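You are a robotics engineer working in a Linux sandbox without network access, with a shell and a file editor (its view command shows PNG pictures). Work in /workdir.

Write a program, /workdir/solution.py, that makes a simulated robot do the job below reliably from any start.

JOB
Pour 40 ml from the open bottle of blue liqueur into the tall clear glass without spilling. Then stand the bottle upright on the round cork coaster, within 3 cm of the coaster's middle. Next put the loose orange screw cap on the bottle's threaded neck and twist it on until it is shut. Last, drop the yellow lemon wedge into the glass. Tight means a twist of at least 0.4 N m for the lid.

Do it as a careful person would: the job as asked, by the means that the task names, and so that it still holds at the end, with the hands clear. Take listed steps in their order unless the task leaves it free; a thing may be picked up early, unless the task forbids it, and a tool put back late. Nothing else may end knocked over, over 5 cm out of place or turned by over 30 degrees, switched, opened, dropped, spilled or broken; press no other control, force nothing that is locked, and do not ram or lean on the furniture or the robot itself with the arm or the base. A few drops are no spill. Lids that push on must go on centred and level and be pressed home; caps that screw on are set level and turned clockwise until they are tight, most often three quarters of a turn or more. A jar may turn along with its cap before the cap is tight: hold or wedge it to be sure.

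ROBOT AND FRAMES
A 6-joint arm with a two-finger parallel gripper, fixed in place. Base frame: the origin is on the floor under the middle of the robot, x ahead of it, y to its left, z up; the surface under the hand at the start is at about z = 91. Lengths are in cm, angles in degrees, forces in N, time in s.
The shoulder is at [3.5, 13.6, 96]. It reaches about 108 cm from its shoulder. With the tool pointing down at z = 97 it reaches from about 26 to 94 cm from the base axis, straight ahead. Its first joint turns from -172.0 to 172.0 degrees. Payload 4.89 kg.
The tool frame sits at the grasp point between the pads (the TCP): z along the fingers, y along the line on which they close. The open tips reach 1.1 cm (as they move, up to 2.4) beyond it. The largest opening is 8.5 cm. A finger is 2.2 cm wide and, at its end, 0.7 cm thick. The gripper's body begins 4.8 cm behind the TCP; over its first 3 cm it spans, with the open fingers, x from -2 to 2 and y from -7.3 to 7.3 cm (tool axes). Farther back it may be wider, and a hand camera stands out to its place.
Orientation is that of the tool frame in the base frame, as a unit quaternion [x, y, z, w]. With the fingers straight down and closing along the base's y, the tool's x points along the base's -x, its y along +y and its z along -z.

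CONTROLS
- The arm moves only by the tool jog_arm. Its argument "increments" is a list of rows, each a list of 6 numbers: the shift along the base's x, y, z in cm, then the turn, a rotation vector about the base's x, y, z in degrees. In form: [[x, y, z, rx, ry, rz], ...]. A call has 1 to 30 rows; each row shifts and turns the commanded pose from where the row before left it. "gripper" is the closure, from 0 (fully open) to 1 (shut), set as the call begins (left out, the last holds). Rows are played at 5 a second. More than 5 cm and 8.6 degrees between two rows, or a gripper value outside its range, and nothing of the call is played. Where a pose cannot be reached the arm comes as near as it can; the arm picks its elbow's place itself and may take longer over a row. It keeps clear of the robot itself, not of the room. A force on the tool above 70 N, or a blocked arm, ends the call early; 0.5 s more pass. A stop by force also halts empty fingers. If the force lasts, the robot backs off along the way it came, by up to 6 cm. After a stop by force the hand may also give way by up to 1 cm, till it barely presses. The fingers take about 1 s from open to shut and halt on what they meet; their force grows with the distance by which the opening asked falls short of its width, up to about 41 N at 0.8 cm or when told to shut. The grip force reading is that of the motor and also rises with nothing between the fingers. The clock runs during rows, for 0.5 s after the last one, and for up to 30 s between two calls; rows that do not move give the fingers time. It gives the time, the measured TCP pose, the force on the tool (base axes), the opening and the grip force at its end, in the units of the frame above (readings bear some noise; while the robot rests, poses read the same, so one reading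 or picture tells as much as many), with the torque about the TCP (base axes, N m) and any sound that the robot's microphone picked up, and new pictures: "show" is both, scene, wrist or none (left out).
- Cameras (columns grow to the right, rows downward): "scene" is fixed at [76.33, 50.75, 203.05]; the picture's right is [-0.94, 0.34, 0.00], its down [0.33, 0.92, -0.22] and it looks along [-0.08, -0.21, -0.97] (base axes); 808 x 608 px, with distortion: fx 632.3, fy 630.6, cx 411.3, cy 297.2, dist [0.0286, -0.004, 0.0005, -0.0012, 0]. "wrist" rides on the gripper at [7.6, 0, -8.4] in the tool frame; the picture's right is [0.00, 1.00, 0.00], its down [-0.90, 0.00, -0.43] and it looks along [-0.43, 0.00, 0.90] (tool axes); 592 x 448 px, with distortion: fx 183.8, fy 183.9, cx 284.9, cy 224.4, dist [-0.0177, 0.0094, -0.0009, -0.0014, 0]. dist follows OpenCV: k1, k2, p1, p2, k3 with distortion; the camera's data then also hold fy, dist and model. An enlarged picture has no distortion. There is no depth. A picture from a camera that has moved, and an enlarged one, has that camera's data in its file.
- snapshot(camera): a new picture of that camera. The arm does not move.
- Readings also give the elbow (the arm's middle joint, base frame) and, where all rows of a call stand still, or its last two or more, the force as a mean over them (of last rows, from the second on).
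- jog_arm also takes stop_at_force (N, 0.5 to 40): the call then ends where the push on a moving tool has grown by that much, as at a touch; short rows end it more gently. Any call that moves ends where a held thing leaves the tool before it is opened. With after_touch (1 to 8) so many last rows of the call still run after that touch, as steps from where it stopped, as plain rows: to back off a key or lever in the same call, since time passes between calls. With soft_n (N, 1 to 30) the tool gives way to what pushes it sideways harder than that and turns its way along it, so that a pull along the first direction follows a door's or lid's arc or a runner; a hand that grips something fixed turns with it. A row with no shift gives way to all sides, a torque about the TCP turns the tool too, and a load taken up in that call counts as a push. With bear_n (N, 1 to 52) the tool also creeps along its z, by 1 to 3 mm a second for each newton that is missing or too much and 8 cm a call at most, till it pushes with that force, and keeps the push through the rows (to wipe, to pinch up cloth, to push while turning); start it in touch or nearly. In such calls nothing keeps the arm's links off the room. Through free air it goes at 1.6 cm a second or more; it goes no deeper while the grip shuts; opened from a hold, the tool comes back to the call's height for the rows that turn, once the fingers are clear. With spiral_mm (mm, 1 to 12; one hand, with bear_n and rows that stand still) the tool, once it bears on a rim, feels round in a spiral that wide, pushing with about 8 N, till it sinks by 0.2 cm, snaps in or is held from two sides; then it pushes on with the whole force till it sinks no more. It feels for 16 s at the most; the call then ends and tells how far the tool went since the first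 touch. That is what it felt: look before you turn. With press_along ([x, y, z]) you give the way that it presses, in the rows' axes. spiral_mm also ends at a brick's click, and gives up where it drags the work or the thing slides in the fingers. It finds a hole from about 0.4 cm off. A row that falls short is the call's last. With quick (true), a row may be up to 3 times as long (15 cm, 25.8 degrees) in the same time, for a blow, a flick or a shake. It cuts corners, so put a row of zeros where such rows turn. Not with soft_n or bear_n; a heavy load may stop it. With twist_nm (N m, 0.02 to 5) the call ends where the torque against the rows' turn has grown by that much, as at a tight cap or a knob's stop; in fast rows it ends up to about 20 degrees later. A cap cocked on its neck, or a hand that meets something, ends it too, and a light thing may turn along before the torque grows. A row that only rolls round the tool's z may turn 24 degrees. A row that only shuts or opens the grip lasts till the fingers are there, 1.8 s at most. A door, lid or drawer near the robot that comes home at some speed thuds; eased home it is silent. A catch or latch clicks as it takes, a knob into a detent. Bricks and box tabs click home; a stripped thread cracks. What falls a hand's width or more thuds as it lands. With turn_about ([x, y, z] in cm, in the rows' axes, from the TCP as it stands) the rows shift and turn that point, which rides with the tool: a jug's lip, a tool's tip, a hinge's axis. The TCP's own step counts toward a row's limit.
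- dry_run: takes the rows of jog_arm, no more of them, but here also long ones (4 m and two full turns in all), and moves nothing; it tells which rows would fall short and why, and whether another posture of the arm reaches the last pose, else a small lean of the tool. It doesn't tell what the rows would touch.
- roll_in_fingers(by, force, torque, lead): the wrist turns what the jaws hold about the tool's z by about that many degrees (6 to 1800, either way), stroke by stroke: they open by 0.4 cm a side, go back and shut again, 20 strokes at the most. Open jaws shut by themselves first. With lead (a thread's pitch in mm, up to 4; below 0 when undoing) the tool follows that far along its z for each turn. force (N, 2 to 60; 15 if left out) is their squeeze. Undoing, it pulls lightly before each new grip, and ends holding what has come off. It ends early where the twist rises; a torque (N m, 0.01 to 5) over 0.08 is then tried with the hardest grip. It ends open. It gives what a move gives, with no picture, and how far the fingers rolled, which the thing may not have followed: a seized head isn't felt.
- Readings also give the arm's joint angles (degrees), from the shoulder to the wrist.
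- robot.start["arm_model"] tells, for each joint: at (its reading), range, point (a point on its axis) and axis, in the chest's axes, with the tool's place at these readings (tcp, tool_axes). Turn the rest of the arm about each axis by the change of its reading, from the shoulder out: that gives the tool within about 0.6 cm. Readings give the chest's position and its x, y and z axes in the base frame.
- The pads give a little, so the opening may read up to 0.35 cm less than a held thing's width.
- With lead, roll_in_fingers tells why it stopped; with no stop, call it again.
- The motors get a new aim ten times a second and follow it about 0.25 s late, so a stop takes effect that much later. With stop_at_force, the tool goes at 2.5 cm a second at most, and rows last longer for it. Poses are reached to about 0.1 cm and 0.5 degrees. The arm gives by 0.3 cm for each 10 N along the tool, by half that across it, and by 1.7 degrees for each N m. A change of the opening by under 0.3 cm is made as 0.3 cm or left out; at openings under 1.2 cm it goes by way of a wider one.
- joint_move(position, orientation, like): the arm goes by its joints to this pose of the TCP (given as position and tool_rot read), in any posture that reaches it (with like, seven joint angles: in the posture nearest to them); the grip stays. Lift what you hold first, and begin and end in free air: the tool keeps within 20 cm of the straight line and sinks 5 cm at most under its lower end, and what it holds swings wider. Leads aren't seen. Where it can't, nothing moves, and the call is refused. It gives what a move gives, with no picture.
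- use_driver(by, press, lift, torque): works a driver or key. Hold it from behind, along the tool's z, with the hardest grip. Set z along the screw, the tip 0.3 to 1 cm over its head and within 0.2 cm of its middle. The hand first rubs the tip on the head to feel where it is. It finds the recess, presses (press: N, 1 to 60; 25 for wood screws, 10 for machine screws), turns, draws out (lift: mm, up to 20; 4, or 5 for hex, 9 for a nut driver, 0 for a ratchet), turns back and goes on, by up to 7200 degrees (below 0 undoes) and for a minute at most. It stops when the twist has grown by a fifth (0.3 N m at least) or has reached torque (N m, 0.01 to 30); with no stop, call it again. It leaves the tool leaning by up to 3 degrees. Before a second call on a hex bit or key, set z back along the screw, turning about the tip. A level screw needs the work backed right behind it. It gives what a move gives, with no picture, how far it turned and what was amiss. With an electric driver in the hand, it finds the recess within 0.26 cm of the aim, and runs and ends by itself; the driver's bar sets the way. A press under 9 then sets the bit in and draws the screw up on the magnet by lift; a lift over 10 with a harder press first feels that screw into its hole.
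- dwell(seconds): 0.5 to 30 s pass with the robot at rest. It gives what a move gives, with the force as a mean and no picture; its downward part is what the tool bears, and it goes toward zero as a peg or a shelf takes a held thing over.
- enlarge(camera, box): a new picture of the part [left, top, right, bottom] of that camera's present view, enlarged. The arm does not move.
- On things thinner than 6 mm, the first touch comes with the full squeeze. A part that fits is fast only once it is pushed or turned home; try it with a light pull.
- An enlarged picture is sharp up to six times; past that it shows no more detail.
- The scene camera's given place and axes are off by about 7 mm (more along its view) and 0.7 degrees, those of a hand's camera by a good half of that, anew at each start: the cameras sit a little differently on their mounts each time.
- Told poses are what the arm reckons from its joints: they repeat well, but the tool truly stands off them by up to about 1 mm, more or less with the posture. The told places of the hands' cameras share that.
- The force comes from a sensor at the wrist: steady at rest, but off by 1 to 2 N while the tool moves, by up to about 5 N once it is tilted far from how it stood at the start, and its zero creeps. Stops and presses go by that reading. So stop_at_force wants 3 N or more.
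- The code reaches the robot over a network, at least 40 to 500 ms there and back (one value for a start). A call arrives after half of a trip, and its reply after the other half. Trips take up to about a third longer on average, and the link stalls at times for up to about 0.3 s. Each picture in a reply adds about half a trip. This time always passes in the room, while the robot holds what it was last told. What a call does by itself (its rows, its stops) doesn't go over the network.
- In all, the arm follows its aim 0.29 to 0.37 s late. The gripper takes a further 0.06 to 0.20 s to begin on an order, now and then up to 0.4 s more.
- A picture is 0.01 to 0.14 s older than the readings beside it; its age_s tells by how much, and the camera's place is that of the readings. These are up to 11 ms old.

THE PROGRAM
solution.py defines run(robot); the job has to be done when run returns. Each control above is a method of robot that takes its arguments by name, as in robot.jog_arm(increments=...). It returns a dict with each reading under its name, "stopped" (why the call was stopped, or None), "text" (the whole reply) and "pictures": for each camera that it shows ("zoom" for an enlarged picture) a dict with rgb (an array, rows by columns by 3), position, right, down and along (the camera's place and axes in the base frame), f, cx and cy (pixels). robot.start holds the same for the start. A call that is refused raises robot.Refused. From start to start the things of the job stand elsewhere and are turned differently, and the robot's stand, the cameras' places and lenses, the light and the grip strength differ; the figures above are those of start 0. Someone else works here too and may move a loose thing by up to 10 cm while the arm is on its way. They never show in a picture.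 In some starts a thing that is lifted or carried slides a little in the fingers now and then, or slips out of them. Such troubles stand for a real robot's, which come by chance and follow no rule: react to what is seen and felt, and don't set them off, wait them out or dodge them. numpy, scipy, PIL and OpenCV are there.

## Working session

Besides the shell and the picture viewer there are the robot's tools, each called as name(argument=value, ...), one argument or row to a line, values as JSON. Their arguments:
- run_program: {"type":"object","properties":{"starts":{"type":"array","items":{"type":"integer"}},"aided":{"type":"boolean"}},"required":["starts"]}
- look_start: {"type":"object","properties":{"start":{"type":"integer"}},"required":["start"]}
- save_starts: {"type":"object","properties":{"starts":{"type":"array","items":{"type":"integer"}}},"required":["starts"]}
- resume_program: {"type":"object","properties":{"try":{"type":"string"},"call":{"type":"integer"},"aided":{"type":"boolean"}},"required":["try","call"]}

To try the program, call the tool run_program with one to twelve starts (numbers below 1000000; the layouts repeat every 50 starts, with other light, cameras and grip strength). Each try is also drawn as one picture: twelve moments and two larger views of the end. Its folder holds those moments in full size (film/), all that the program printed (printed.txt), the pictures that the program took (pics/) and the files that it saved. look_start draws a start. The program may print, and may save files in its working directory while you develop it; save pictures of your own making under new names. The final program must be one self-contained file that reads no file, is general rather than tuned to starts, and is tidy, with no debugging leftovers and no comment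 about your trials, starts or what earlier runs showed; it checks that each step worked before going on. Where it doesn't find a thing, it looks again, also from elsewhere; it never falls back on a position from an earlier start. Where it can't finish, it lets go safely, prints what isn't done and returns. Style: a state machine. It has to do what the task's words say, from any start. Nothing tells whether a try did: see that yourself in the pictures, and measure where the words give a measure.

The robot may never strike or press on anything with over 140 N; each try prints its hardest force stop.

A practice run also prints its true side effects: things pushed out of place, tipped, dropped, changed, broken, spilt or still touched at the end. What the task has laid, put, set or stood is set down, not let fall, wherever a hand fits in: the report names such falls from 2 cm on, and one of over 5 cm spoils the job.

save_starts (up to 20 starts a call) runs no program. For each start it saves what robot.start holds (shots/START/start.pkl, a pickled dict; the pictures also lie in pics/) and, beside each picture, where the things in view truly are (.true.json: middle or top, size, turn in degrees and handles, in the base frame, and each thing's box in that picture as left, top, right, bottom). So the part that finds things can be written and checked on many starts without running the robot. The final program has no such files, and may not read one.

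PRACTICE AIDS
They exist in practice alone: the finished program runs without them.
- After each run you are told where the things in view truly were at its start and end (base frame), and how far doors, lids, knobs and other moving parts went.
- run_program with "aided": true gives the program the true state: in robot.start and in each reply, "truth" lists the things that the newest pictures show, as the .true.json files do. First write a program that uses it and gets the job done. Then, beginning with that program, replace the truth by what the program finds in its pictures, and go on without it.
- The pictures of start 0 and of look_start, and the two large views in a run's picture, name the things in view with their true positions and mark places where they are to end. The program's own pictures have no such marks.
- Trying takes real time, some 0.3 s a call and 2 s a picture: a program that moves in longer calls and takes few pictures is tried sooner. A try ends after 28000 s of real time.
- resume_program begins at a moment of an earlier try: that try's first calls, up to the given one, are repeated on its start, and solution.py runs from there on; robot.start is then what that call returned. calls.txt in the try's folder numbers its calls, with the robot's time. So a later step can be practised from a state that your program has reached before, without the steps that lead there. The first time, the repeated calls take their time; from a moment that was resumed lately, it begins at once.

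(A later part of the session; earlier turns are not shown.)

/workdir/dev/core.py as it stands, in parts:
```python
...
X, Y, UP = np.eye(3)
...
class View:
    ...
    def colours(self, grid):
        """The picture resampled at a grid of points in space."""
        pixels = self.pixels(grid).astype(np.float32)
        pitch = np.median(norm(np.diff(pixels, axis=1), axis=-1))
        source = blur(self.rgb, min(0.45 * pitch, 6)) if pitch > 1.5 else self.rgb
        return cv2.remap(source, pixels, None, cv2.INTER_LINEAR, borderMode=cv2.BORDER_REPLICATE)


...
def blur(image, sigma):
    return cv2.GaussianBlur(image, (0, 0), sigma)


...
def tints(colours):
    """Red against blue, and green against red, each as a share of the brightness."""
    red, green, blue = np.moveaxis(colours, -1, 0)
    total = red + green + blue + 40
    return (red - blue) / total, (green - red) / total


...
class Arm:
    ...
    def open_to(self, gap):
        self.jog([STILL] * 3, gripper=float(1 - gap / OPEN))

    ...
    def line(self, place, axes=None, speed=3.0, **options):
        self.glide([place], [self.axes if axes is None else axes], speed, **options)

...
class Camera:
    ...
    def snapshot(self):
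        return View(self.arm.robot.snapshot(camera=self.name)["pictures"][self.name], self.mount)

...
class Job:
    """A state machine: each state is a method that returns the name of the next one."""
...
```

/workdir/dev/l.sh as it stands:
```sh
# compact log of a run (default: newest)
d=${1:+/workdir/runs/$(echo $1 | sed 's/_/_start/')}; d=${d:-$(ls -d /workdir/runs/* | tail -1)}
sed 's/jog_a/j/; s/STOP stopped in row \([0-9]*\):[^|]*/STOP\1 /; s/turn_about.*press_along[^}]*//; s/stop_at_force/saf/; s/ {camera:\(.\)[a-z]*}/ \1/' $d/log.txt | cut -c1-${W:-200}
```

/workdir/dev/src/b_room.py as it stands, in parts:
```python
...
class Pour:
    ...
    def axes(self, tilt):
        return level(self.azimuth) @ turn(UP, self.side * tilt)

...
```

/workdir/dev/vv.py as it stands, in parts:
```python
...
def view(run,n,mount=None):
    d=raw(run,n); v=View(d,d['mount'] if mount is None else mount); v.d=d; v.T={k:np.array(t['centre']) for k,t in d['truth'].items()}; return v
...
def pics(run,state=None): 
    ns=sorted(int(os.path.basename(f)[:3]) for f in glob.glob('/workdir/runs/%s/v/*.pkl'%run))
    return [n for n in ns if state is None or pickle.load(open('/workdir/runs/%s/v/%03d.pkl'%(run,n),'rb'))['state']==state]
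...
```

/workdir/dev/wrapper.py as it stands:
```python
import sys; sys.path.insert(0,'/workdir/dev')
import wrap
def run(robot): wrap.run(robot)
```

```bash
cd /workdir/runs; for d in 04[0-9]_* 05[0-9]_*; do [ -f $d/log.txt ] || continue; n=$(grep -c "SLID bottle" $d/log.txt); if [ $n -gt 0 ]; then echo "== $d"; grep -E "(HELD|SLID) bottle" $d/log.txt | sed 's/  */ /g; s/> //; s/bottle //; s/tilt/t/; s/call /#/' | tr '\n' ';' | cut -c1-420; echo; fi; done
```

```text
== 041_start18
 HELD [-1.42 -0. 0.2 ] t 0 #22; SLID [-2.11 0.04 0.24] t 64 #55;

== 041_start31
 HELD [ 2.86 -0.01 0.12] t 0 #22; SLID [ 2.47 -0.02 0.04] t 63 #54;

== 041_start9
 HELD [ 2.93 -0.01 -0.06] t 0 #22; SLID [ 2.39 0.05 -0.1 ] t 61 #26; SLID [ 2.28 -0.06 -0.4 ] t 0 #47;

== 042_start122
 HELD [ 2.89 -0.02 5.44] t 1 #35; HELD [ 2.91 -0. -0.12] t 0 #48; SLID [ 2.56 -0.07 -0.1 ] t 0 #89;

== 042_start148
 HELD [ 2.93 -0.01 0.2 ] t 0 #22; SLID [ 2.76 -0.01 -0.09] t 64 #46; SLID [ 2.22 0. -0.13] t 64 #53;

== 043_start128
 HELD [ 2.9 -0.08 0.07] t 0 #42; SLID [ 2.02 -0.07 0.07] t 63 #79; SLID [ 1.69 -0.06 -0.02] t 1 #91; SLID [ 1.69 -0.13 0.28] t 0 #92;

== 044_start107
 HELD [ 2.87 0.02 -0.08] t 0 #38; SLID [ 2.91 0.13 -0.53] t 0 #95;

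== 044_start122
 HELD [ 2.86 0.05 -0.16] t 0 #113; SLID [ 2.24 -0.03 -0.26] t 1 #189;

== 045_start100
 HELD [-0.38 0.06 -0.02] t 0 #25; SLID [-0.85 -0.04 -0.01] t 64 #67; SLID [-0.83 -0.2 0.31] t 0 #78;

== 045_start101
 HELD [ 3. -0.05 0.09] t 0 #25; SLID [ 2.2 -0.02 -0.1 ] t 63 #97;

== 045_start102
 HELD [2.93 0.13 0.46] t 0 #25; SLID [ 2.92 -0.16 0.48] t 84 #33; SLID [ 2.45 -0.13 0.23] t 62 #50; SLID [ 2.18 -0.17 0.1 ] t 83 #59; SLID [ 1.53 -0.16 0.01] t 62 #68; SLID [ 1.04 0.1 -0.01] t 1 #83;

== 045_start103
 HELD [2.87 0.04 0.31] t 0 #25; SLID [2.33 0.04 0.38] t 63 #30; SLID [1.74 0.12 0.41] t 84 #74; SLID [ 0.7 -0.06 0.21] t 3 #79; SLID [ 0.61 -0.12 0.94] t 0 #83;

== 045_start105
 HELD [ 2.85 0.01 -0.07] t 0 #25; SLID [ 2.58 0.08 -0.26] t 65 #44; SLID [ 1.7 -0.01 -0.37] t 2 #65; SLID [ 1.66 -0.01 0.11] t 0 #68;

== 045_start110
 HELD [ 2.95 -0. -0.18] t 0 #26; SLID [ 2.08 0.04 -0.3 ] t 63 #30; SLID [ 1.22 0.04 -0.34] t 63 #38; SLID [ 0.93 0. -0.46] t 63 #59; SLID [ 0.6 0.04 -0.42] t 63 #61; SLID [ 0.41 0.07 -1.18] t 0 #72;

== 046_start100
 HELD [2.93 0.06 0.07] t 0 #36; SLID [2.61 0.04 0.01] t 62 #40; SLID [ 2.02 0.03 -0.33] t 86 #63; SLID [ 1.34 0. -0.41] t 61 #86; SLID [ 0.68 0.02 -0.45] t 62 #88;

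== 046_start102
 HELD [2.9 0.1 0.42] t 0 #25; SLID [ 2.76 -0.22 0.41] t 83 #32; SLID [ 2.71 -0.07 0.14] t 62 #43; SLID [ 2.12 -0.16 0.07] t 83 #45; SLID [ 1.72 -0.23 -0.13] t 83 #53; SLID [ 1.75 0.13 -0.16] t 0 #58;

== 046_start111
 HELD [ 3. -0. -0.05] t 0 #25; SLID [ 2.58 -0.05 -0.19] t 64 #62; SLID [ 2.19 0.03 -0.27] t 1 #70; SLID [2.14 0.03 0.03] t 0 #73;

== 046_start113
 HELD [ 2.96 -0.04 0.11] t 0 #23; SLID [2.54 0.05 0.01] t 65 #35;

== 046_start114
 HELD [-0.57 -0.11 0.16] t 0 #38; SLID [-0.99 -0.13 0.08] t 62 #50; SLID [-1.49 -0.12 -0.01] t 61 #66; SLID [-1.97 -0.12 -0.14] t 63 #75; SLID [-1.95 -0.09 -0.44] t 84 #83; SLID [-1.9 0.22 -0.42] t 0 #105;

== 046_start122
 HELD [ 0.91 -0.01 -0.2 ] t 0 #47; SLID [ 0.61 -0.05 -0.2 ] t 0 #83; SLID [ 0.08 -0.03 -0.22] t 1 #87;

== 051_start113
 HELD [ 2.84 -0.01 0.08] t 0 #23; SLID [2.45 0.05 0.05] t 63 #35; SLID [ 1.96 0.04 -0.1 ] t 65 #48; SLID [ 1.41 -0. -0.03] t 0 #81;

== 051_start119
 HELD [ 2.83 -0.18 0.1 ] t 0 #25; SLID [2.82 0.01 0.35] t 0 #102;

== 051_start121
 HELD [ 2.89 0.03 -0.01] t 0 #25; SLID [ 2.88 -0.09 0.3 ] t 0 #72;

== 054_start120
 HELD [-1.27 -0.07 0.6 ] t 0 #25; SLID [-1.26 0.12 1.32] t 0 #58;

== 054_start122
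 HELD [2.96 0.05 0.05] t 0 #41; SLID [ 2.4 -0.02 -0.05] t 1 #43; SLID [ 2.14 -0. -0.27] t 61 #58; SLID [ 1.63 0.07 -0.25] t 84 #72;

== 054_start125
 HELD [ 2.89 -0.02 -0.02] t 0 #25; SLID [ 2.37 0.01 -0.16] t 1 #27; SLID [ 2.06 -0.04 -0.6 ] t 0 #72;

== 054_start126
 HELD [2.88 0.01 0.01] t 0 #26; SLID [ 2.56 -0.05 0.04] t 0 #28; SLID [ 1.74 -0.02 0.01] t 65 #31; SLID [1.15 0.02 0.02] t 65 #39; SLID [ 0.41 -0.01 -0.07] t 64 #42; SLID [ 0.33 -0.05 -0.67] t 0 #73;

== 054_start127
 HELD [2.9 0.03 0.11] t 0 #25; SLID [2.43 0.06 0.03] t 1 #27; SLID [ 1.98 -0. -0.05] t 63 #36; SLID [ 1.27 0.02 -0.16] t 63 #40; SLID [ 0.89 -0.01 -0.21] t 63 #60; SLID [ 0.28 0.04 -0.2 ] t 63 #72; SLID [-0.22 0.1 -0.24] t 86 #74; SLID [-0.6 0. -0.35] t 65 #75;

== 055_start109
 HELD [2.91 0. 0.04] t 0 #33; SLID [ 2.42 -0.09 -0.12] t 84 #47; SLID [ 1.77 -0.07 -0.31] t 65 #60; SLID [ 1.36 -0.08 -0.32] t 64 #78; SLID [ 0.83 -0.14 -0.39] t 62 #81; SLID [ 0.28 -0.13 -0.39] t 61 #97; SLID [-0.44 -0.03 -0.4 ] t 0 #105;

== 055_start129
 HELD [3. 0.03 0.07] t 0 #25; SLID [ 2.94 -0.12 -0.23] t 0 #81;

== 055_start148
 HELD [2.93 0.05 0.12] t 1 #34; SLID [ 2.62 -0.08 0.02] t 86 #52; SLID [ 2.3 -0.04 -0.05] t 65 #59; SLID [2.19 0.13 0.56] t 0 #90;

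== 055_start149
 HELD [ 2.79 0.03 -0.03] t 0 #25; SLID [ 2.86 -0.13 0.28] t 0 #75;

== 056_start122
 HELD [-0.52 0. -0.28] t 0 #48; SLID [-0.83 0.04 -0.34] t 83 #80; SLID [-1.8 0.11 -0.48] t 61 #102; SLID [-1.88 0.11 -0.87] t 84 #112; HELD [-1.43 0.01 0.27] t 0 #135; SLID [-10.69 2.75 -0.45] t 19 #138;

== 056_start133
 HELD [2.96 0.04 0.15] t 0 #23; SLID [2.48 0.01 0.02] t 62 #33; SLID [2.16 0.02 0.04] t 62 #45; SLID [ 1.43 0.04 -0.03] t 3 #53; SLID [ 0.76 0. -0.04] t 2 #54; SLID [ 0.74 -0.05 0.56] t 0 #57;

== 056_start135
 HELD [ 2.93 -0.05 -0.04] t 0 #25; SLID [ 2.9 -0.13 0.59] t 0 #75;

== 056_start139
 HELD [ 2.86 0.01 -0.06] t 0 #25; SLID [ 2.32 -0.1 -0.31] t 63 #38; SLID [ 2.25 -0.16 -0.67] t 0 #69;

== 056_start141
 HELD [ 0.18 0. -0.13] t 0 #25; SLID [-0.17 -0.03 -0.2 ] t 61 #28; SLID [-0.76 0.03 -0.08] t 62 #59; SLID [-1.31 0.02 -0.22] t 61 #65;

== 056_start143
 HELD [ 2.94 -0.06 -0.02] t 0 #34; SLID [ 2.53 -0.02 -0.2 ] t 62 #48; SLID [ 2.02 -0.01 -0.18] t 85 #64; SLID [ 1.99 0.08 -0.64] t 0 #78;

== 057_start122
 HELD [ 2.87 -0.03 0.02] t 0 #135; SLID [-2.13 -0.05 0.13] t 0 #136; SLID [-8.12 -0.11 0.53] t 1 #157;
```

```bash
cd /workdir/runs; W=200 sh ../dev/l.sh 056_122 | sed -n '/STATE stand_bottle/,$p' | head -60; W=200 sh ../dev/l.sh 056_141 | sed -n '/STATE take_bottle/,/STATE line_up/p' | head -40
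```

```text
STATE stand_bottle call 116
  #117 j9 t255.4 p[78.07,27.39,112.02] F[-0.3,-1.7,-10.7] T[0.12,-0.16,0.13] g7.08  |bottle 77.0,27.0,110.2 y96 t2
  #118 enlar s 
   > coaster [78.09 27.34] [78.0, 27.5, 91.3]
  #119 j17 {saf:6} t259.2 p[78.04,27.32,108.36] F[1.2,-1.4,-7.7] T[0.2,-0.34,0.14] g7.08 STOP14 |bottle 77.0,26.9,106.6 y96 t2
  #120 j3 {gripper:0.0} t261.1 p[77.99,27.3,108.47] F[-0.84,-2.5,-0.34] T[0.04,0.0,0.12] g8.52 
  #121 j9 t263.8 p[70.98,24.75,108.38] F[0.5,-1.9,-1.0] T[0.09,-0.13,0.17] g8.52  |bottle 76.8,26.6,106.5 y96 t0
  #122 j8 t266.3 p[71.11,24.62,120.56] F[0.0,-1.5,-0.8] T[0.07,-0.12,0.08] g8.52 
  #123 enlar w 
   > collar [76.85 26.54] [76.8, 26.6, 106.5]
STATE take_bottle call 123
  #124 j3 {gripper:0.0} t268.4 p[71.11,24.63,120.55] F[0.22,-1.5,-0.79] T[0.07,-0.1,0.1] g8.52 
  #125 j4 t270.2 p[69.81,23.87,120.64] F[0.9,-1.8,-0.3] T[0.04,-0.05,0.17] g8.52 
  #126 snaps s 
  #127 enlar w 
   > collar [76.85 26.53] [76.8, 26.6, 106.5]
  #128 j9 t273.6 p[69.83,23.91,103.53] F[0.3,-1.3,0.3] T[0.01,0.05,0.09] g8.52 
  #129 dwell {seconds:0.5} t274.8 p[69.83,23.91,103.55] F[0.31,-1.53,-0.05] T[0.03,-0.01,0.13] g8.52 
  #130 snaps s 
   > missed coaster
  #131 j10 t278.1 p[76.78,26.53,103.59] F[0.1,-1.8,-0.6] T[0.03,-0.06,0.15] g8.52 
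  #132 dwell {seconds:0.5} t279.4 p[76.78,26.51,103.6] F[-0.09,-1.87,-0.45] T[0.03,-0.07,0.15] g8.52 
  #133 snaps s 
  #134 j3 {gripper:1.0} t281.6 p[76.82,26.5,103.6] F[-1.09,-1.38,-0.26] T[0.04,0.01,0.16] g7.08 
  #135 j7 t285.0 p[76.84,26.51,107.93] F[1.1,-0.6,2.0] T[0.13,-0.14,0.09] g7.12  |bottle 77.1,26.6,106.5 y95 t0
   > HELD bottle [-1.43  0.01  0.27] tilt 0 call 135
STATE stand_bottle call 135
  #136 j4 t286.9 p[78.0,27.19,107.92] F[-2.7,-5.0,20.4] T[-0.17,-0.13,0.13] g7.12  |bottle 78.2,27.2,106.6 y95 t4
  #137 enlar s 
   > coaster None [78.1, 27.5, 91.3]
   > search coaster
  #138 j16 t289.8 p[69.28,35.91,116.64] F[1.5,-4.0,-0.7] T[-0.64,-0.6,0.07] g3.52 STOP7 |bottle 70.3,33.1,106.0 y96 t19
   > SLID bottle [-10.69   2.75  -0.45] tilt 19 call 138
   > TROUBLE the arm was held up
STATE recover call 138
  #139 dwell {seconds:0.5} t291.0 p[69.31,35.88,116.65] F[1.23,-3.23,-0.44] T[-0.3,-0.34,0.08] g3.6 
  #140 j3 {gripper:0.0} t293.1 p[69.28,35.9,116.63] F[0.07,-2.19,-1.19] T[0.09,-0.13,0.18] g8.47  |bottle 69.4,33.5,105.8 y94 t22
  #141 j8 t295.5 p[63.14,32.53,116.62] F[-0.2,-2.0,-0.8] T[0.09,-0.11,0.19] g8.52  |bottle 66.5,32.0,105.3 y91 t31
   > MOVED bottle [ 69.4  33.5 105.8] [ 66.5  32.  105.3] tilt 31 hand [63.14, 32.53, 116.62]
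   > search bottle
  #142 j7 t298.0 p[53.96,30.68,130.99] F[0.0,-1.6,-0.9] T[0.08,-0.11,0.08] g8.47  |bottle 58.0,32.9,94.7 y81 t90
   > MOVED bottle [ 66.5  32.  105.3] [58.  32.9 94.7] tilt 90 hand [53.96, 30.68, 130.99]
  #143 enlar s 
  #144 j6 t300.6 p[47.92,38.6,131.04] F[-0.3,-2.2,-1.6] T[0.15,-0.17,0.1] g8.47 
  #145 enlar s 
  #146 enlar s 
  #147 j10 t304.4 p[61.59,12.44,131.12] F[0.3,-1.0,0.3] T[0.01,0.06,0.03] g8.47 
  #148 enlar s 
  #149 enlar s 
  #150 enlar s 
  #151 enlar s 
  #152 enlar s 
  #153 enlar s 
  #154 j14 t310.7 p[56.78,39.6,145.25] F[0.1,-2.5,-3.6] T[0.44,-0.07,-0.05] g8.47 
  #155 joint t312.3 p[48.66,39.39,138.55] F[0.0,-1.3,-3.4] T[0.5,0.09,-0.12] g8.47 
  #156 j17 t316.6 p[63.51,32.64,129.0] F[0.4,0.0,-0.2] T[-0.02,0.04,-0.04] g8.47 
  #157 enlar w 
  #158 j9 t319.8 p[58.22,11.09,116.97] F[-0.2,-0.6,0.6] T[0.09,-0.04,-0.04] g8.47 
  #159 enlar w 
  #160 j9 t323.0 p[58.3,-11.08,117.03] F[-0.4,-0.5,-0.3] T[0.06,-0.07,-0.02] g8.47 
STATE take_bottle call 11
  #12 j3 {gripper:0.0} t20.8 p[29.18,34.0,131.0] F[0.19,-0.4,-0.48] T[0.06,0.05,-0.01] g8.53 
  #13 j17 t25.4 p[25.8,45.49,131.67] F[-0.9,-0.7,-1.2] T[0.15,0.06,-0.22] g8.53 
  #14 joint t26.9 p[34.14,47.91,137.92] F[-1.1,-1.4,-2.6] T[0.32,0.05,-0.25] g8.53 
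  #15 j15 t30.7 p[57.06,26.91,120.02] F[-1.0,-2.0,-2.2] T[0.13,-0.31,0.14] g8.53 
  #16 snaps s 
  #17 enlar w 
   > collar [63.74 30.66] [63.6, 30.7, 105.9]
  #18 j9 t33.8 p[57.1,27.24,102.96] F[-1.5,-1.4,-1.8] T[0.1,-0.27,0.03] g8.53  |lime 83.5,2.5,91.9 y-135 t0
  #19 dwell {seconds:0.5} t34.9 p[57.11,27.24,102.99] F[-1.67,-1.56,-1.68] T[0.09,-0.27,0.05] g8.53 
  #20 snaps s 
  #21 j10 t37.9 p[63.78,30.65,102.98] F[-2.0,-2.3,-2.5] T[0.14,-0.37,0.11] g8.53 
  #22 dwell {seconds:0.5} t39.0 p[63.78,30.64,102.95] F[-1.95,-2.18,-2.6] T[0.13,-0.36,0.11] g8.53 
  #23 snaps s 
  #24 j3 {gripper:1.0} t41.7 p[63.73,30.67,102.97] F[-2.34,0.07,-2.51] T[0.2,-0.4,0.06] g7.33 
  #25 j7 t44.6 p[63.81,30.66,106.92] F[-1.7,-2.0,-13.3] T[0.17,-0.4,0.09] g7.33  |bottle 63.7,30.6,107.1 y-119 t0
   > HELD bottle [ 0.18  0.   -0.13] tilt 0 call 25
STATE aim call 25
  #26 j15 t48.6 p[61.46,3.46,107.69] F[-1.1,-4.3,-2.2] T[-0.03,-0.29,0.31] g7.33  |bottle 61.3,3.5,107.9 y-157 t1
  #27 snaps s 
  #28 j15 t52.6 p[61.62,3.6,107.11] F[-0.8,-2.8,-11.6] T[0.42,-0.26,0.37] g7.25  |bottle 61.4,3.5,107.0 y-169 t61 |cap 63.4,5.2,92.2 y86 t180
   > MOVED cap [64.3  7.8 92.2] [63.4  5.2 92.2] tilt 180 hand [61.62, 3.6, 107.11]
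   > SLID bottle [-0.17 -0.03 -0.2 ] tilt 61 call 28
STATE line_up call 28
```

```bash
cd /workdir; cat dev/ed.py; cat dev/vv.py; cat > solution.py <<'EOF'
import sys; sys.path.insert(0,'/workdir/dev')
import wrap, numpy as np
def hook(core,job,P):
    def take(self,name,lift,speed=1.2):
        self.arm.open_to(0)
        self.holding, self.origin, self.taken = name, self.room.spots.pop(name), self.arm.joints
        self.hand.snapshot()
        for k in range(2):
            self.arm.line(self.arm.place+4*core.UP,speed=0.8)
            self.hand.snapshot()
        raise SystemExit
    core.Job.take=take
def run(robot):
    try: wrap.run(robot,hook=hook)
    except SystemExit: pass
EOF
```

```text
def sub(p,a,b,cnt=1):
    s=open(p).read(); assert a in s,(p,a); open(p,'w').write(s.replace(a,b) if cnt==0 else s.replace(a,b,cnt))
def cut(p,a,b,new):
    s=open(p).read(); i=s.index(a); j=s.index(b,i); open(p,'w').write(s[:i]+new+s[j:])
A,B,C,D,J=['/workdir/dev/src/%s.py'%n for n in ('a_head','b_room','c_vision','d_robot','e_job')]
import sys,pickle,glob,os; sys.path.insert(0,'/workdir/dev')
from core import *; from mont import mont
np.set_printoptions(precision=2,suppress=True,linewidth=200)
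def raw(run,n):
    d=pickle.load(open('/workdir/runs/%s/v/%03d.pkl'%(run,int(n)),'rb')); d['rgb']=cv2.imdecode(np.frombuffer(d['png'],np.uint8),1); return d
def view(run,n,mount=None):
    d=raw(run,n); v=View(d,d['mount'] if mount is None else mount); v.d=d; v.T={k:np.array(t['centre']) for k,t in d['truth'].items()}; return v
def bgr(v): return np.ascontiguousarray(v.rgb[:,:,::-1].clip(0,255).astype(np.uint8))
def dots(im,v,P,col=(0,255,0),r=1):
    for u in v.pixels(np.atleast_2d(P)): cv2.circle(im,tuple(int(round(x*16)) for x in u),r*16,col,-1,cv2.LINE_AA,4)
    return im
def circle(spot,r,h,n=40): a=np.arange(n)*2*np.pi/n; return at(spot,h)+r*np.c_[np.cos(a),np.sin(a),0*a]
def pics(run,state=None): 
    ns=sorted(int(os.path.basename(f)[:3]) for f in glob.glob('/workdir/runs/%s/v/*.pkl'%run))
    return [n for n in ns if state is None or pickle.load(open('/workdir/runs/%s/v/%03d.pkl'%(run,n),'rb'))['state']==state]
if __name__=='__main__':
    ims=[];lab=[]
    for a in sys.argv[3:]:
        run,ns=a.split(':'); run=run.replace('_','_start')
        for n in ns.split(','): ims.append(raw(run,n)['rgb'][:,:,::-1].copy()); lab.append(a.split(':')[0]+':'+n)
    mont(ims,int(sys.argv[1]),int(sys.argv[2]),labels=lab)
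```

run_program(
  starts=[141,114,100,120,118,144],
  aided=true,
)

```text
start 141: the program ran to its end; ended at 49 s after 29 calls; force stops 0; side effects: spare blue is still touched; picture: runs/058_start141/film.png
truly, at the start (base frame, cm): blue curacao bottle middle [63.6, 30.7, 105.9], turned -119.0 degrees; tall glass middle [80.3, 19.4, 98.5], turned -150.0 degrees; coaster middle [38.6, 21.1, 91.3], turned 58.0 degrees; lemon wedge middle [90.5, 4.1, 91.9], turned -16.0 degrees
truly, at the end (base frame, cm): blue curacao bottle middle [63.8, 30.6, 113.8], turned -119.0 degrees; tall glass middle [80.3, 19.4, 98.5], turned -150.0 degrees; coaster middle [38.6, 21.1, 91.3], turned 58.0 degrees; lemon wedge middle [90.5, 4.1, 91.9], turned -16.0 degrees; lid middle [64.3, 7.8, 92.2], turned -135.0 degrees; lime wedge middle [83.5, 2.5, 91.9], turned -135.0 degrees
truly, parts that move: top bar sink unit drawer slides from 0 (shut) to 475 (open) mm: 0 at the start, 0 to 0 on the way, 0 at the end; second bar sink unit drawer slides from 0 (shut) to 475 (open) mm: 0 at the start, 0 to 0 on the way, 0 at the end

start 114: the program ran to its end; ended at 66 s after 33 calls; force stops 0; side effects: lemon wedge is still touched; picture: runs/058_start114/film.png
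truly, at the start (base frame, cm): blue curacao bottle middle [62.3, 57.4, 105.9], turned -151.0 degrees; tall glass middle [75.2, 47.2, 98.5], turned 36.0 degrees; coaster middle [59.4, 35.6, 91.3], turned 166.0 degrees; lemon wedge middle [73.8, 27.1, 91.9], turned 85.0 degrees
truly, at the end (base frame, cm): blue curacao bottle middle [62.3, 57.4, 105.9], turned -151.0 degrees; tall glass middle [75.2, 47.2, 98.5], turned 36.0 degrees; coaster middle [67.7, 30.4, 91.3], turned 162.0 degrees; lemon wedge middle [73.8, 27.2, 99.6], turned 95.0 degrees; lid middle [64.3, 21.9, 92.2], turned -135.0 degrees; lime wedge middle [91.9, 13.9, 91.9], turned -135.0 degrees
truly, parts that move: top bar sink unit drawer slides from 0 (shut) to 475 (open) mm: 0 at the start, 0 to 0 on the way, 0 at the end; second bar sink unit drawer slides from 0 (shut) to 475 (open) mm: 0 at the start, 0 to 0 on the way, 0 at the end

start 100: the program ran to its end; ended at 55 s after 29 calls; force stops 0; side effects: spare blue is still touched; picture: runs/058_start100/film.png
truly, at the start (base frame, cm): blue curacao bottle middle [72.6, 54.7, 105.9], turned 104.0 degrees; tall glass middle [84.8, 40.5, 98.5], turned -53.0 degrees; coaster middle [70.2, 26.2, 91.3], turned -139.0 degrees; lemon wedge middle [102.6, -4.5, 91.9], turned 110.0 degrees
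truly, at the end (base frame, cm): blue curacao bottle middle [72.6, 54.7, 113.8], turned 104.0 degrees; tall glass middle [84.8, 40.5, 98.5], turned -53.0 degrees; coaster middle [70.2, 26.2, 91.3], turned -139.0 degrees; lemon wedge middle [102.6, -4.5, 91.9], turned 110.0 degrees
truly, parts that move: top bar sink unit drawer slides from 0 (shut) to 475 (open) mm: 0 at the start, 0 to 0 on the way, 0 at the end; second bar sink unit drawer slides from 0 (shut) to 475 (open) mm: 0 at the start, 0 to 0 on the way, 0 at the end

start 120: the program ran to its end; ended at 54 s after 29 calls; force stops 0; side effects: spare blue is still touched; picture: runs/058_start120/film.png
truly, at the start (base frame, cm): blue curacao bottle middle [82.7, 46.6, 105.9], turned 129.0 degrees; tall glass middle [72.4, 43.0, 98.5], turned 146.0 degrees; coaster middle [76.9, 19.7, 91.3], turned -43.0 degrees; lemon wedge middle [84.7, -5.4, 91.9], turned 102.0 degrees
truly, at the end (base frame, cm): blue curacao bottle middle [82.7, 46.7, 113.8], turned 129.0 degrees; tall glass middle [72.4, 43.0, 98.5], turned 146.0 degrees; coaster middle [76.9, 19.7, 91.3], turned -43.0 degrees; lemon wedge middle [84.7, -5.4, 91.9], turned 102.0 degrees; lime wedge middle [97.7, 12.6, 91.9], turned -135.0 degrees
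truly, parts that move: top bar sink unit drawer slides from 0 (shut) to 475 (open) mm: 0 at the start, 0 to 0 on the way, 0 at the end

start 118: the program ran to its end; ended at 59 s after 29 calls; force stops 0; side effects: spare blue is still touched; picture: runs/058_start118/film.png
truly, at the start (base frame, cm): blue curacao bottle middle [48.9, 57.0, 105.9], turned 72.0 degrees; tall glass middle [40.4, 26.9, 98.5], turned -180.0 degrees; coaster middle [25.7, 36.5, 91.3], turned 34.0 degrees; lemon wedge middle [73.9, -12.9, 91.9], turned -115.0 degrees
truly, at the end (base frame, cm): blue curacao bottle middle [48.9, 57.1, 113.8], turned 72.0 degrees; tall glass middle [40.4, 26.9, 98.5], turned -180.0 degrees; lemon wedge middle [73.9, -12.9, 91.9], turned -115.0 degrees
truly, parts that move: top bar sink unit drawer slides from 0 (shut) to 475 (open) mm: 0 at the start, 0 to 0 on the way, 0 at the end; second bar sink unit drawer slides from 0 (shut) to 475 (open) mm: 0 at the start, 0 to 0 on the way, 0 at the end

start 144: the program ran to its end; ended at 50 s after 29 calls; force stops 0; side effects: spare blue is still touched; picture: runs/058_start144/film.png
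truly, at the start (base frame, cm): blue curacao bottle middle [66.0, 61.9, 105.9], turned -120.0 degrees; tall glass middle [78.3, 38.1, 98.5], turned 41.0 degrees; coaster middle [51.3, 22.7, 91.3], turned 136.0 degrees; lemon wedge middle [71.8, 2.6, 91.9], turned 143.0 degrees
truly, at the end (base frame, cm): blue curacao bottle middle [65.9, 62.0, 113.8], turned -119.0 degrees; tall glass middle [78.3, 38.1, 98.5], turned 41.0 degrees; coaster middle [51.3, 22.7, 91.3], turned 136.0 degrees; lemon wedge middle [71.8, 2.6, 91.9], turned 143.0 degrees
truly, parts that move: top bar sink unit drawer slides from 0 (shut) to 475 (open) mm: 0 at the start, 0 to 0 on the way, 0 at the end; second bar sink unit drawer slides from 0 (shut) to 475 (open) mm: 0 at the start, 0 to 0 on the way, 0 at the end
```

```bash
cd /workdir/dev; cp wrapper.py ../solution.py; python vv.py 4 330 058_141:25,29 058_100:25,29 058_120:25,29 058_118:25,29 058_144:25,29
```

```text
(no output)
```

View /workdir/dev/m.jpg

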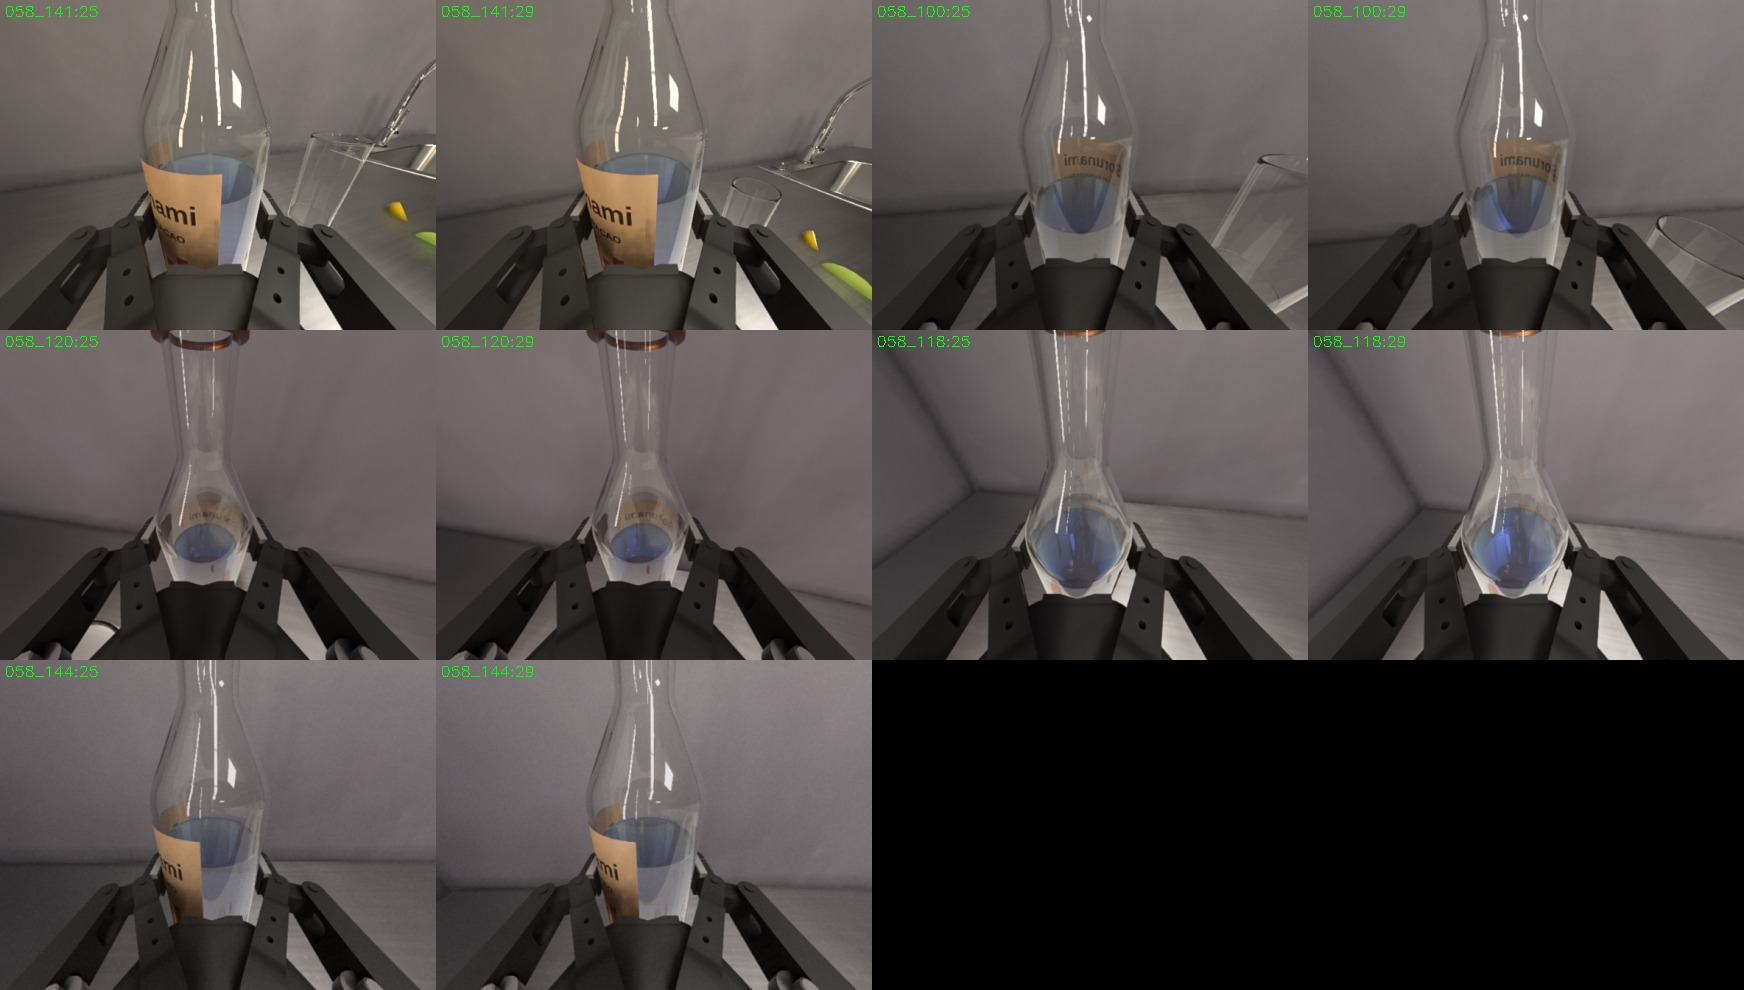

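```bash
cd /workdir; cat > solution.py <<'EOF'
import sys; sys.path.insert(0,'/workdir/dev')
import wrap, numpy as np
def hook(core,job,P):
    take0=core.Job.take
    def take(self,name,lift,speed=1.2):
        if name!='bottle': return take0(self,name,lift,speed)
        p=self.arm.place.copy()
        for k in (0.5,1,2,3,5):
            self.arm.line(p+k*core.UP,speed=1.5)
            self.hand.snapshot()
        self.arm.line(p,speed=1.5)
        self.arm.open_to(0)
        self.holding, self.origin, self.taken = name, self.room.spots.pop(name), self.arm.joints
        self.hand.snapshot()
        self.arm.line(self.arm.place+8*core.UP,speed=0.8)
        self.hand.snapshot()
        raise SystemExit
    core.Job.take=take
def run(robot):
    try: wrap.run(robot,hook=hook)
    except SystemExit: pass
EOF
```

```text
(no output)
```

run_program(
  starts=[145,146,147,170,168,178,172,153],
  aided=true,
)

```text
start 145: the program ran to its end; ended at 70 s after 38 calls; force stops 0; side effects: spare blue is still touched; picture: runs/059_start145/film.png
truly, at the start (base frame, cm): blue curacao bottle middle [75.7, 40.9, 105.9], turned 13.0 degrees; tall glass middle [88.8, 45.8, 98.5], turned 60.0 degrees; coaster middle [36.6, 23.1, 91.3], turned -36.0 degrees; lemon wedge middle [58.4, 23.8, 91.9], turned 1.0 degrees
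truly, at the end (base frame, cm): blue curacao bottle middle [75.7, 40.9, 113.9], turned 13.0 degrees; tall glass middle [88.8, 45.8, 98.5], turned 60.0 degrees; coaster middle [36.6, 23.1, 91.3], turned -36.0 degrees; lemon wedge middle [58.4, 23.8, 91.9], turned 1.0 degrees; lid middle [60.8, 11.3, 92.2], turned -135.0 degrees; lime wedge middle [92.8, 7.8, 91.9], turned -135.0 degrees
truly, parts that move: top bar sink unit drawer slides from 0 (shut) to 475 (open) mm: 0 at the start, 0 to 0 on the way, 0 at the end; second bar sink unit drawer slides from 0 (shut) to 475 (open) mm: 0 at the start, 0 to 0 on the way, 0 at the end

start 146: the program ran to its end; ended at 52 s after 36 calls; force stops 0; side effects: spare blue is still touched; picture: runs/059_start146/film.png
truly, at the start (base frame, cm): blue curacao bottle middle [33.8, 41.6, 105.9], turned 58.0 degrees; tall glass middle [89.9, 9.0, 98.5], turned 86.0 degrees; coaster middle [67.0, 25.2, 91.3], turned -57.0 degrees; lemon wedge middle [68.3, -4.1, 91.9], turned -7.0 degrees
truly, at the end (base frame, cm): blue curacao bottle middle [33.8, 41.5, 113.9], turned 58.0 degrees; tall glass middle [89.9, 9.0, 98.5], turned 86.0 degrees; coaster middle [67.0, 25.2, 91.3], turned -57.0 degrees; lemon wedge middle [68.3, -4.1, 91.9], turned -7.0 degrees
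truly, parts that move: top bar sink unit drawer slides from 0 (shut) to 475 (open) mm: 0 at the start, 0 to 0 on the way, 0 at the end; second bar sink unit drawer slides from 0 (shut) to 475 (open) mm: 0 at the start, 0 to 0 on the way, 0 at the end

start 147: the program ran to its end; ended at 60 s after 38 calls; force stops 0; side effects: spare blue is still touched; picture: runs/059_start147/film.png
truly, at the start (base frame, cm): blue curacao bottle middle [59.2, 54.4, 105.9], turned -116.0 degrees; tall glass middle [71.1, 22.9, 98.5], turned -76.0 degrees; coaster middle [45.9, 44.3, 91.3], turned -161.0 degrees; lemon wedge middle [80.5, -7.7, 91.9], turned -172.0 degrees
truly, at the end (base frame, cm): blue curacao bottle middle [59.2, 54.4, 113.9], turned -116.0 degrees; tall glass middle [71.1, 22.9, 98.5], turned -76.0 degrees; coaster middle [45.9, 44.3, 91.3], turned -161.0 degrees; lemon wedge middle [80.5, -7.7, 91.9], turned -172.0 degrees
truly, parts that move: top bar sink unit drawer slides from 0 (shut) to 475 (open) mm: 0 at the start, 0 to 0 on the way, 0 at the end; second bar sink unit drawer slides from 0 (shut) to 475 (open) mm: 0 at the start, 0 to 0 on the way, 0 at the end

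start 170: the program ran to its end; ended at 124 s after 68 calls; force stops 0; side effects: spare blue is still touched; picture: runs/059_start170/film.png
truly, at the start (base frame, cm): blue curacao bottle middle [82.7, 46.6, 105.9], turned 129.0 degrees; tall glass middle [72.4, 43.0, 98.5], turned 146.0 degrees; coaster middle [76.9, 19.7, 91.3], turned -43.0 degrees; lemon wedge middle [84.7, -5.4, 91.9], turned 102.0 degrees
truly, at the end (base frame, cm): blue curacao bottle middle [82.8, 47.0, 113.8], turned 133.0 degrees; coaster middle [76.9, 19.7, 91.3], turned -43.0 degrees; lemon wedge middle [84.7, -5.4, 91.9], turned 102.0 degrees; lime wedge middle [97.7, 12.6, 91.9], turned -135.0 degrees
truly, parts that move: top bar sink unit drawer slides from 0 (shut) to 475 (open) mm: 0 at the start, 0 to 0 on the way, 0 at the end
take_bottle: the arm was held up

start 168: the program ran to its end; ended at 61 s after 38 calls; force stops 0; side effects: spare blue is still touched; picture: runs/059_start168/film.png
truly, at the start (base frame, cm): blue curacao bottle middle [48.9, 57.0, 105.9], turned 72.0 degrees; tall glass middle [40.4, 26.9, 98.5], turned -180.0 degrees; coaster middle [25.7, 36.5, 91.3], turned 34.0 degrees; lemon wedge middle [73.9, -12.9, 91.9], turned -115.0 degrees
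truly, at the end (base frame, cm): blue curacao bottle middle [49.0, 57.0, 113.9], turned 72.0 degrees; tall glass middle [40.4, 26.9, 98.5], turned -180.0 degrees; coaster middle [25.7, 36.5, 91.3], turned 34.0 degrees; lemon wedge middle [73.9, -12.9, 91.9], turned -115.0 degrees
truly, parts that move: top bar sink unit drawer slides from 0 (shut) to 475 (open) mm: 0 at the start, 0 to 0 on the way, 0 at the end; second bar sink unit drawer slides from 0 (shut) to 475 (open) mm: 0 at the start, 0 to 0 on the way, 0 at the end

start 178: the program ran to its end; ended at 76 s after 47 calls; force stops 0; side effects: spare blue is still touched; picture: runs/059_start178/film.png
truly, at the start (base frame, cm): blue curacao bottle middle [46.6, 52.3, 105.9], turned 117.0 degrees; tall glass middle [91.2, 52.9, 98.5], turned 90.0 degrees; coaster middle [74.5, 41.9, 91.3], turned 33.0 degrees; lemon wedge middle [95.2, 4.7, 91.9], turned -139.0 degrees
truly, at the end (base frame, cm): blue curacao bottle middle [46.6, 52.3, 113.9], turned 116.0 degrees; tall glass middle [91.2, 52.9, 98.5], turned 90.0 degrees; coaster middle [70.9, 39.6, 91.3], turned 33.0 degrees; lemon wedge middle [95.2, 4.7, 91.9], turned -139.0 degrees
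truly, parts that move: top bar sink unit drawer slides from 0 (shut) to 475 (open) mm: 0 at the start, 0 to 0 on the way, 0 at the end; second bar sink unit drawer slides from 0 (shut) to 475 (open) mm: 0 at the start, 0 to 0 on the way, 0 at the end

start 172: the program ran to its end; ended at 132 s after 61 calls; force stops 0; side effects: spare blue is still touched; picture: runs/059_start172/film.png
truly, at the start (base frame, cm): blue curacao bottle middle [43.3, 32.7, 105.9], turned 64.0 degrees; tall glass middle [97.6, 37.7, 98.5], turned 128.0 degrees; coaster middle [81.9, 28.9, 91.3], turned -173.0 degrees; lemon wedge middle [96.9, 23.4, 91.9], turned 151.0 degrees
truly, at the end (base frame, cm): blue curacao bottle middle [43.4, 32.6, 113.9], turned 64.0 degrees; tall glass middle [97.6, 37.7, 98.5], turned 128.0 degrees; coaster middle [78.0, 27.3, 91.3], turned -175.0 degrees; lemon wedge middle [77.1, 11.0, 91.9], turned 153.0 degrees; lid middle [60.8, 11.3, 92.2], turned -135.0 degrees
truly, parts that move: top bar sink unit drawer slides from 0 (shut) to 475 (open) mm: 0 at the start, 0 to 0 on the way, 0 at the end; second bar sink unit drawer slides from 0 (shut) to 475 (open) mm: 0 at the start, 0 to 0 on the way, 0 at the end

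start 153: the program ran to its end; ended at 55 s after 38 calls; force stops 0; side effects: spare blue is still touched; picture: runs/059_start153/film.png
truly, at the start (base frame, cm): blue curacao bottle middle [51.4, 47.9, 105.9], turned 116.0 degrees; tall glass middle [74.0, 28.1, 98.5], turned 41.0 degrees; coaster middle [59.0, 27.4, 91.3], turned 139.0 degrees; lemon wedge middle [75.2, 6.8, 91.9], turned 52.0 degrees
truly, at the end (base frame, cm): blue curacao bottle middle [51.4, 48.0, 113.9], turned 117.0 degrees; tall glass middle [74.0, 28.1, 98.5], turned 41.0 degrees; coaster middle [59.0, 27.4, 91.3], turned 139.0 degrees; lemon wedge middle [75.2, 6.8, 91.9], turned 52.0 degrees; lid middle [64.3, 14.9, 92.2], turned -135.0 degrees
truly, parts that move: top bar sink unit drawer slides from 0 (shut) to 475 (open) mm: 0 at the start, 0 to 0 on the way, 0 at the end; second bar sink unit drawer slides from 0 (shut) to 475 (open) mm: 0 at the start, 0 to 0 on the way, 0 at the end
```

```bash
cd /workdir/dev; cp wrapper.py ../solution.py; W=190 sh l.sh 059_170 | sed -n '/STATE take_bottle/,$p' | head -64
cat > s1.py <<'EOF'
from vv import *
def look(v):
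    p,a=v.d['tool']; 
    return p,a
def warm(v,place,axes):
    h,y=np.meshgrid(np.arange(-4.5,7,0.1),np.arange(-2.5,2.5,0.1))
    return tints(v.colours(place+h[...,None]*UP+y[...,None]*axes[:,1]))[0]
for run in sorted(glob.glob('/workdir/runs/059_*')+glob.glob('/workdir/runs/058_*')):
    run=run.split('/')[-1]; ns=pics(run)
    if run.endswith('058_start114'): continue
    vs=[view(run,n) for n in (ns[-7:] if '059' in run else ns[-3:])]
    ref=vs[-2] if '059' in run else vs[0]
    a=blur(warm(ref,*ref.d['tool']),2)
    out=[]
    for v in vs:
        b=blur(warm(v,*v.d['tool']),2)
        c=[np.corrcoef(a[:,k:].ravel(),b[:,:b.shape[1]-k].ravel())[0,1] for k in range(50)]
        out.append('%.2f/%.1f(%.2f)'%(c[0],np.argmax(c)/10,max(c)))
    print(run,*out)
EOF
python s1.py
```

```text
STATE take_bottle call 11
  #12 j3 {gripper:0.0} t27.7 p[58.51,26.85,131.06] F[-0.11,-0.48,-0.19] T[0.12,-0.06,0.0] g8.53 
  #13 j18 t33.0 p[56.11,45.72,132.82] F[2.6,-3.1,-0.6] T[0.16,0.01,0.19] g8.53 
  #14 joint t34.7 p[66.35,47.32,135.87] F[2.5,-2.4,-1.1] T[0.17,-0.1,0.36] g8.53 
  #15 j10 t37.9 p[78.22,40.27,120.06] F[2.2,-2.1,-1.1] T[0.18,-0.04,0.39] g8.53 
  #16 snaps s 
  #17 enlar w 
   > collar [82.62 46.59] [82.7, 46.6, 105.9]
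  #18 j8 t42.0 p[78.32,40.45,107.21] F[1.5,-1.8,-1.3] T[0.19,-0.09,0.28] g8.53 
  #19 dwell {seconds:0.5} t43.4 p[78.32,40.45,107.23] F[1.7,-1.87,-1.0] T[0.19,-0.07,0.34] g8.53 
  #20 snaps s 
  #21 j10 t47.3 p[82.57,46.65,107.3] F[1.6,-2.1,-1.3] T[0.21,-0.09,0.32] g8.53 
  #22 dwell {seconds:0.5} t48.8 p[82.56,46.64,107.32] F[1.66,-1.99,-1.34] T[0.19,-0.07,0.31] g8.53 
  #23 snaps s 
  #24 j4 t51.5 p[82.55,46.62,107.76] F[2.9,-2.1,-1.9] T[0.29,-0.08,0.44] g8.53 
  #25 snaps w 
  #26 j4 t54.3 p[82.53,46.61,108.39] F[1.7,-1.0,-1.7] T[0.22,-0.1,0.23] g8.53 
  #27 snaps w 
  #28 j4 t56.9 p[82.64,46.64,109.28] F[1.8,-1.8,-1.8] T[0.28,-0.12,0.31] g8.53 
  #29 snaps w 
  #30 j4 t59.7 p[82.55,46.73,110.33] F[1.4,-1.9,-1.7] T[0.26,-0.11,0.27] g8.53 
  #31 snaps w 
  #32 j5 t62.6 p[82.53,46.59,112.38] F[1.8,-1.6,-2.4] T[0.33,-0.16,0.28] g8.53 
  #33 snaps w 
  #34 j7 t65.7 p[82.59,46.59,107.26] F[2.0,-2.0,-1.5] T[0.24,-0.07,0.34] g8.53 
  #35 j3 {gripper:1.0} t68.0 p[82.59,46.6,107.28] F[2.45,-2.73,-1.27] T[0.2,-0.19,0.22] g7.13 
  #36 snaps w 
  #37 j14 t71.8 p[82.56,46.67,111.93] F[1.7,-1.9,-1.8] T[0.3,-0.14,0.25] g5.63 STOP8 |bottle 82.8,47.0,105.9 y133 t0
   > HELD bottle [-5.81  0.01  1.66] tilt 0 call 37
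   > TROUBLE the arm was held up
STATE recover call 37
  #38 dwell {seconds:0.5} t73.4 p[82.56,46.67,111.93] F[1.48,-1.84,-2.25] T[0.34,-0.16,0.27] g5.63 
  #39 j3 {gripper:0.0} t75.5 p[82.56,46.67,111.93] F[1.81,-1.85,-2.29] T[0.35,-0.18,0.31] g8.47 
  #40 j8 t78.2 p[78.64,41.08,113.34] F[2.4,-1.4,-1.7] T[0.25,-0.06,0.33] g8.47 
   > search bottle
  #41 j9 t81.3 p[63.78,39.02,131.04] F[1.6,-1.7,-2.0] T[0.3,-0.12,0.27] g8.47 
  #42 enlar s 
   > found bottle [82.59 46.77] [82.8, 47.0, 105.9]
  #43 snaps s 
STATE take_bottle call 43
  #44 j3 {gripper:0.0} t84.8 p[63.79,39.02,131.03] F[1.91,-1.52,-1.87] T[0.28,-0.12,0.28] g8.47 
  #45 j8 t87.7 p[78.34,40.58,119.95] F[1.6,-2.1,-1.9] T[0.29,-0.12,0.31] g8.47 
  #46 snaps s 
  #47 enlar w 
   > collar [82.73 46.98] [82.8, 47.0, 105.9]
  #48 j8 t91.9 p[78.46,40.84,107.41] F[1.9,-1.6,-1.0] T[0.17,-0.04,0.32] g8.47 
  #49 dwell {seconds:0.5} t93.4 p[78.45,40.84,107.42] F[1.8,-1.71,-0.89] T[0.12,0.0,0.31] g8.47 
  #50 snaps s 
  #51 j10 t97.3 p[82.75,47.01,107.2] F[2.1,-2.3,-1.6] T[0.25,-0.09,0.38] g8.47 
  #52 dwell {seconds:0.5} t98.8 p[82.75,46.99,107.22] F[2.03,-2.23,-1.4] T[0.17,-0.04,0.38] g8.47 
  #53 snaps s 
  #54 j4 t101.6 p[82.79,46.96,107.8] F[2.1,-2.3,-1.2] T[0.2,-0.05,0.37] g8.47 
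  #55 snaps w 
  #56 j4 t104.3 p[82.74,47.07,108.18] F[1.4,-1.8,-1.8] T[0.27,-0.12,0.24] g8.47 
  #57 snaps w 
  #58 j4 t106.9 p[82.69,46.9,109.25] F[1.8,-1.6,-1.1] T[0.17,-0.06,0.28] g8.47 
  #59 snaps w 
  #60 j4 t109.5 p[82.79,47.1,110.16] F[1.6,-1.6,-1.8] T[0.25,-0.11,0.26] g8.47 
  #61 snaps w 
  #62 j5 t112.3 p[82.74,46.93,112.24] F[2.4,-1.7,-1.8] T[0.27,-0.09,0.38] g8.47 
  #63 snaps w 
  #64 j7 t115.7 p[82.67,47.04,107.23] F[1.9,-2.0,-0.9] T[0.17,-0.05,0.35] g8.47 
  #65 j3 {gripper:1.0} t118.0 p[82.74,46.96,107.31] F[2.65,-2.85,-1.12] T[0.26,-0.03,0.42] g7.16 
  #66 snaps w 
058_start100 1.00/0.0(1.00) 0.98/0.0(0.98) 0.96/0.1(0.96)
058_start118 1.00/0.0(1.00) 0.97/0.1(0.98) 0.94/0.1(0.94)
058_start120 1.00/0.0(1.00) 0.99/0.0(0.99) 0.97/0.0(0.97)
058_start141 1.00/0.0(1.00) 1.00/0.0(1.00) 1.00/0.1(1.00)
058_start144 1.00/0.0(1.00) 1.00/0.0(1.00) 1.00/0.1(1.00)
059_start145 0.93/0.7(0.97) 0.85/1.5(0.91) 0.64/3.4(0.75) 0.39/4.9(0.45) 0.12/3.9(0.23) 1.00/0.0(1.00) 0.97/0.1(0.97)
059_start146 0.83/0.8(1.00) 0.59/1.7(0.98) 0.23/3.4(0.96) -0.06/4.9(0.95) -0.59/0.0(-0.59) 1.00/0.0(1.00) 1.00/0.0(1.00)
059_start147 0.92/0.9(0.99) 0.82/1.7(0.97) 0.62/3.3(0.92) 0.41/4.9(0.87) -0.23/4.9(-0.23) 1.00/0.0(1.00) 1.00/0.0(1.00)
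059_start153 0.95/0.4(0.99) 0.88/0.7(0.99) 0.69/1.4(0.97) 0.55/2.1(0.92) 0.12/3.6(0.88) 1.00/0.0(1.00) 0.98/0.0(0.98)
059_start168 0.97/0.4(1.00) 0.89/0.7(1.00) 0.69/1.5(0.99) 0.50/2.1(0.98) 0.13/3.7(0.95) 1.00/0.0(1.00) 0.97/0.0(0.97)
059_start170 0.96/0.4(1.00) 0.88/0.7(0.99) 0.72/1.3(0.99) 0.41/2.2(0.97) 0.03/3.5(0.93) 1.00/0.0(1.00) 0.98/0.0(0.98)
059_start172 0.57/0.5(0.90) 0.28/0.8(0.79) 0.00/1.6(0.59) -0.15/4.0(0.46) -0.20/4.0(0.38) 1.00/0.0(1.00) 0.98/0.0(0.98)
059_start178 0.84/0.5(0.97) 0.63/0.8(0.92) 0.32/1.4(0.87) 0.13/2.3(0.83) -0.08/3.7(0.83) 1.00/0.0(1.00) 0.96/0.1(0.96)
```

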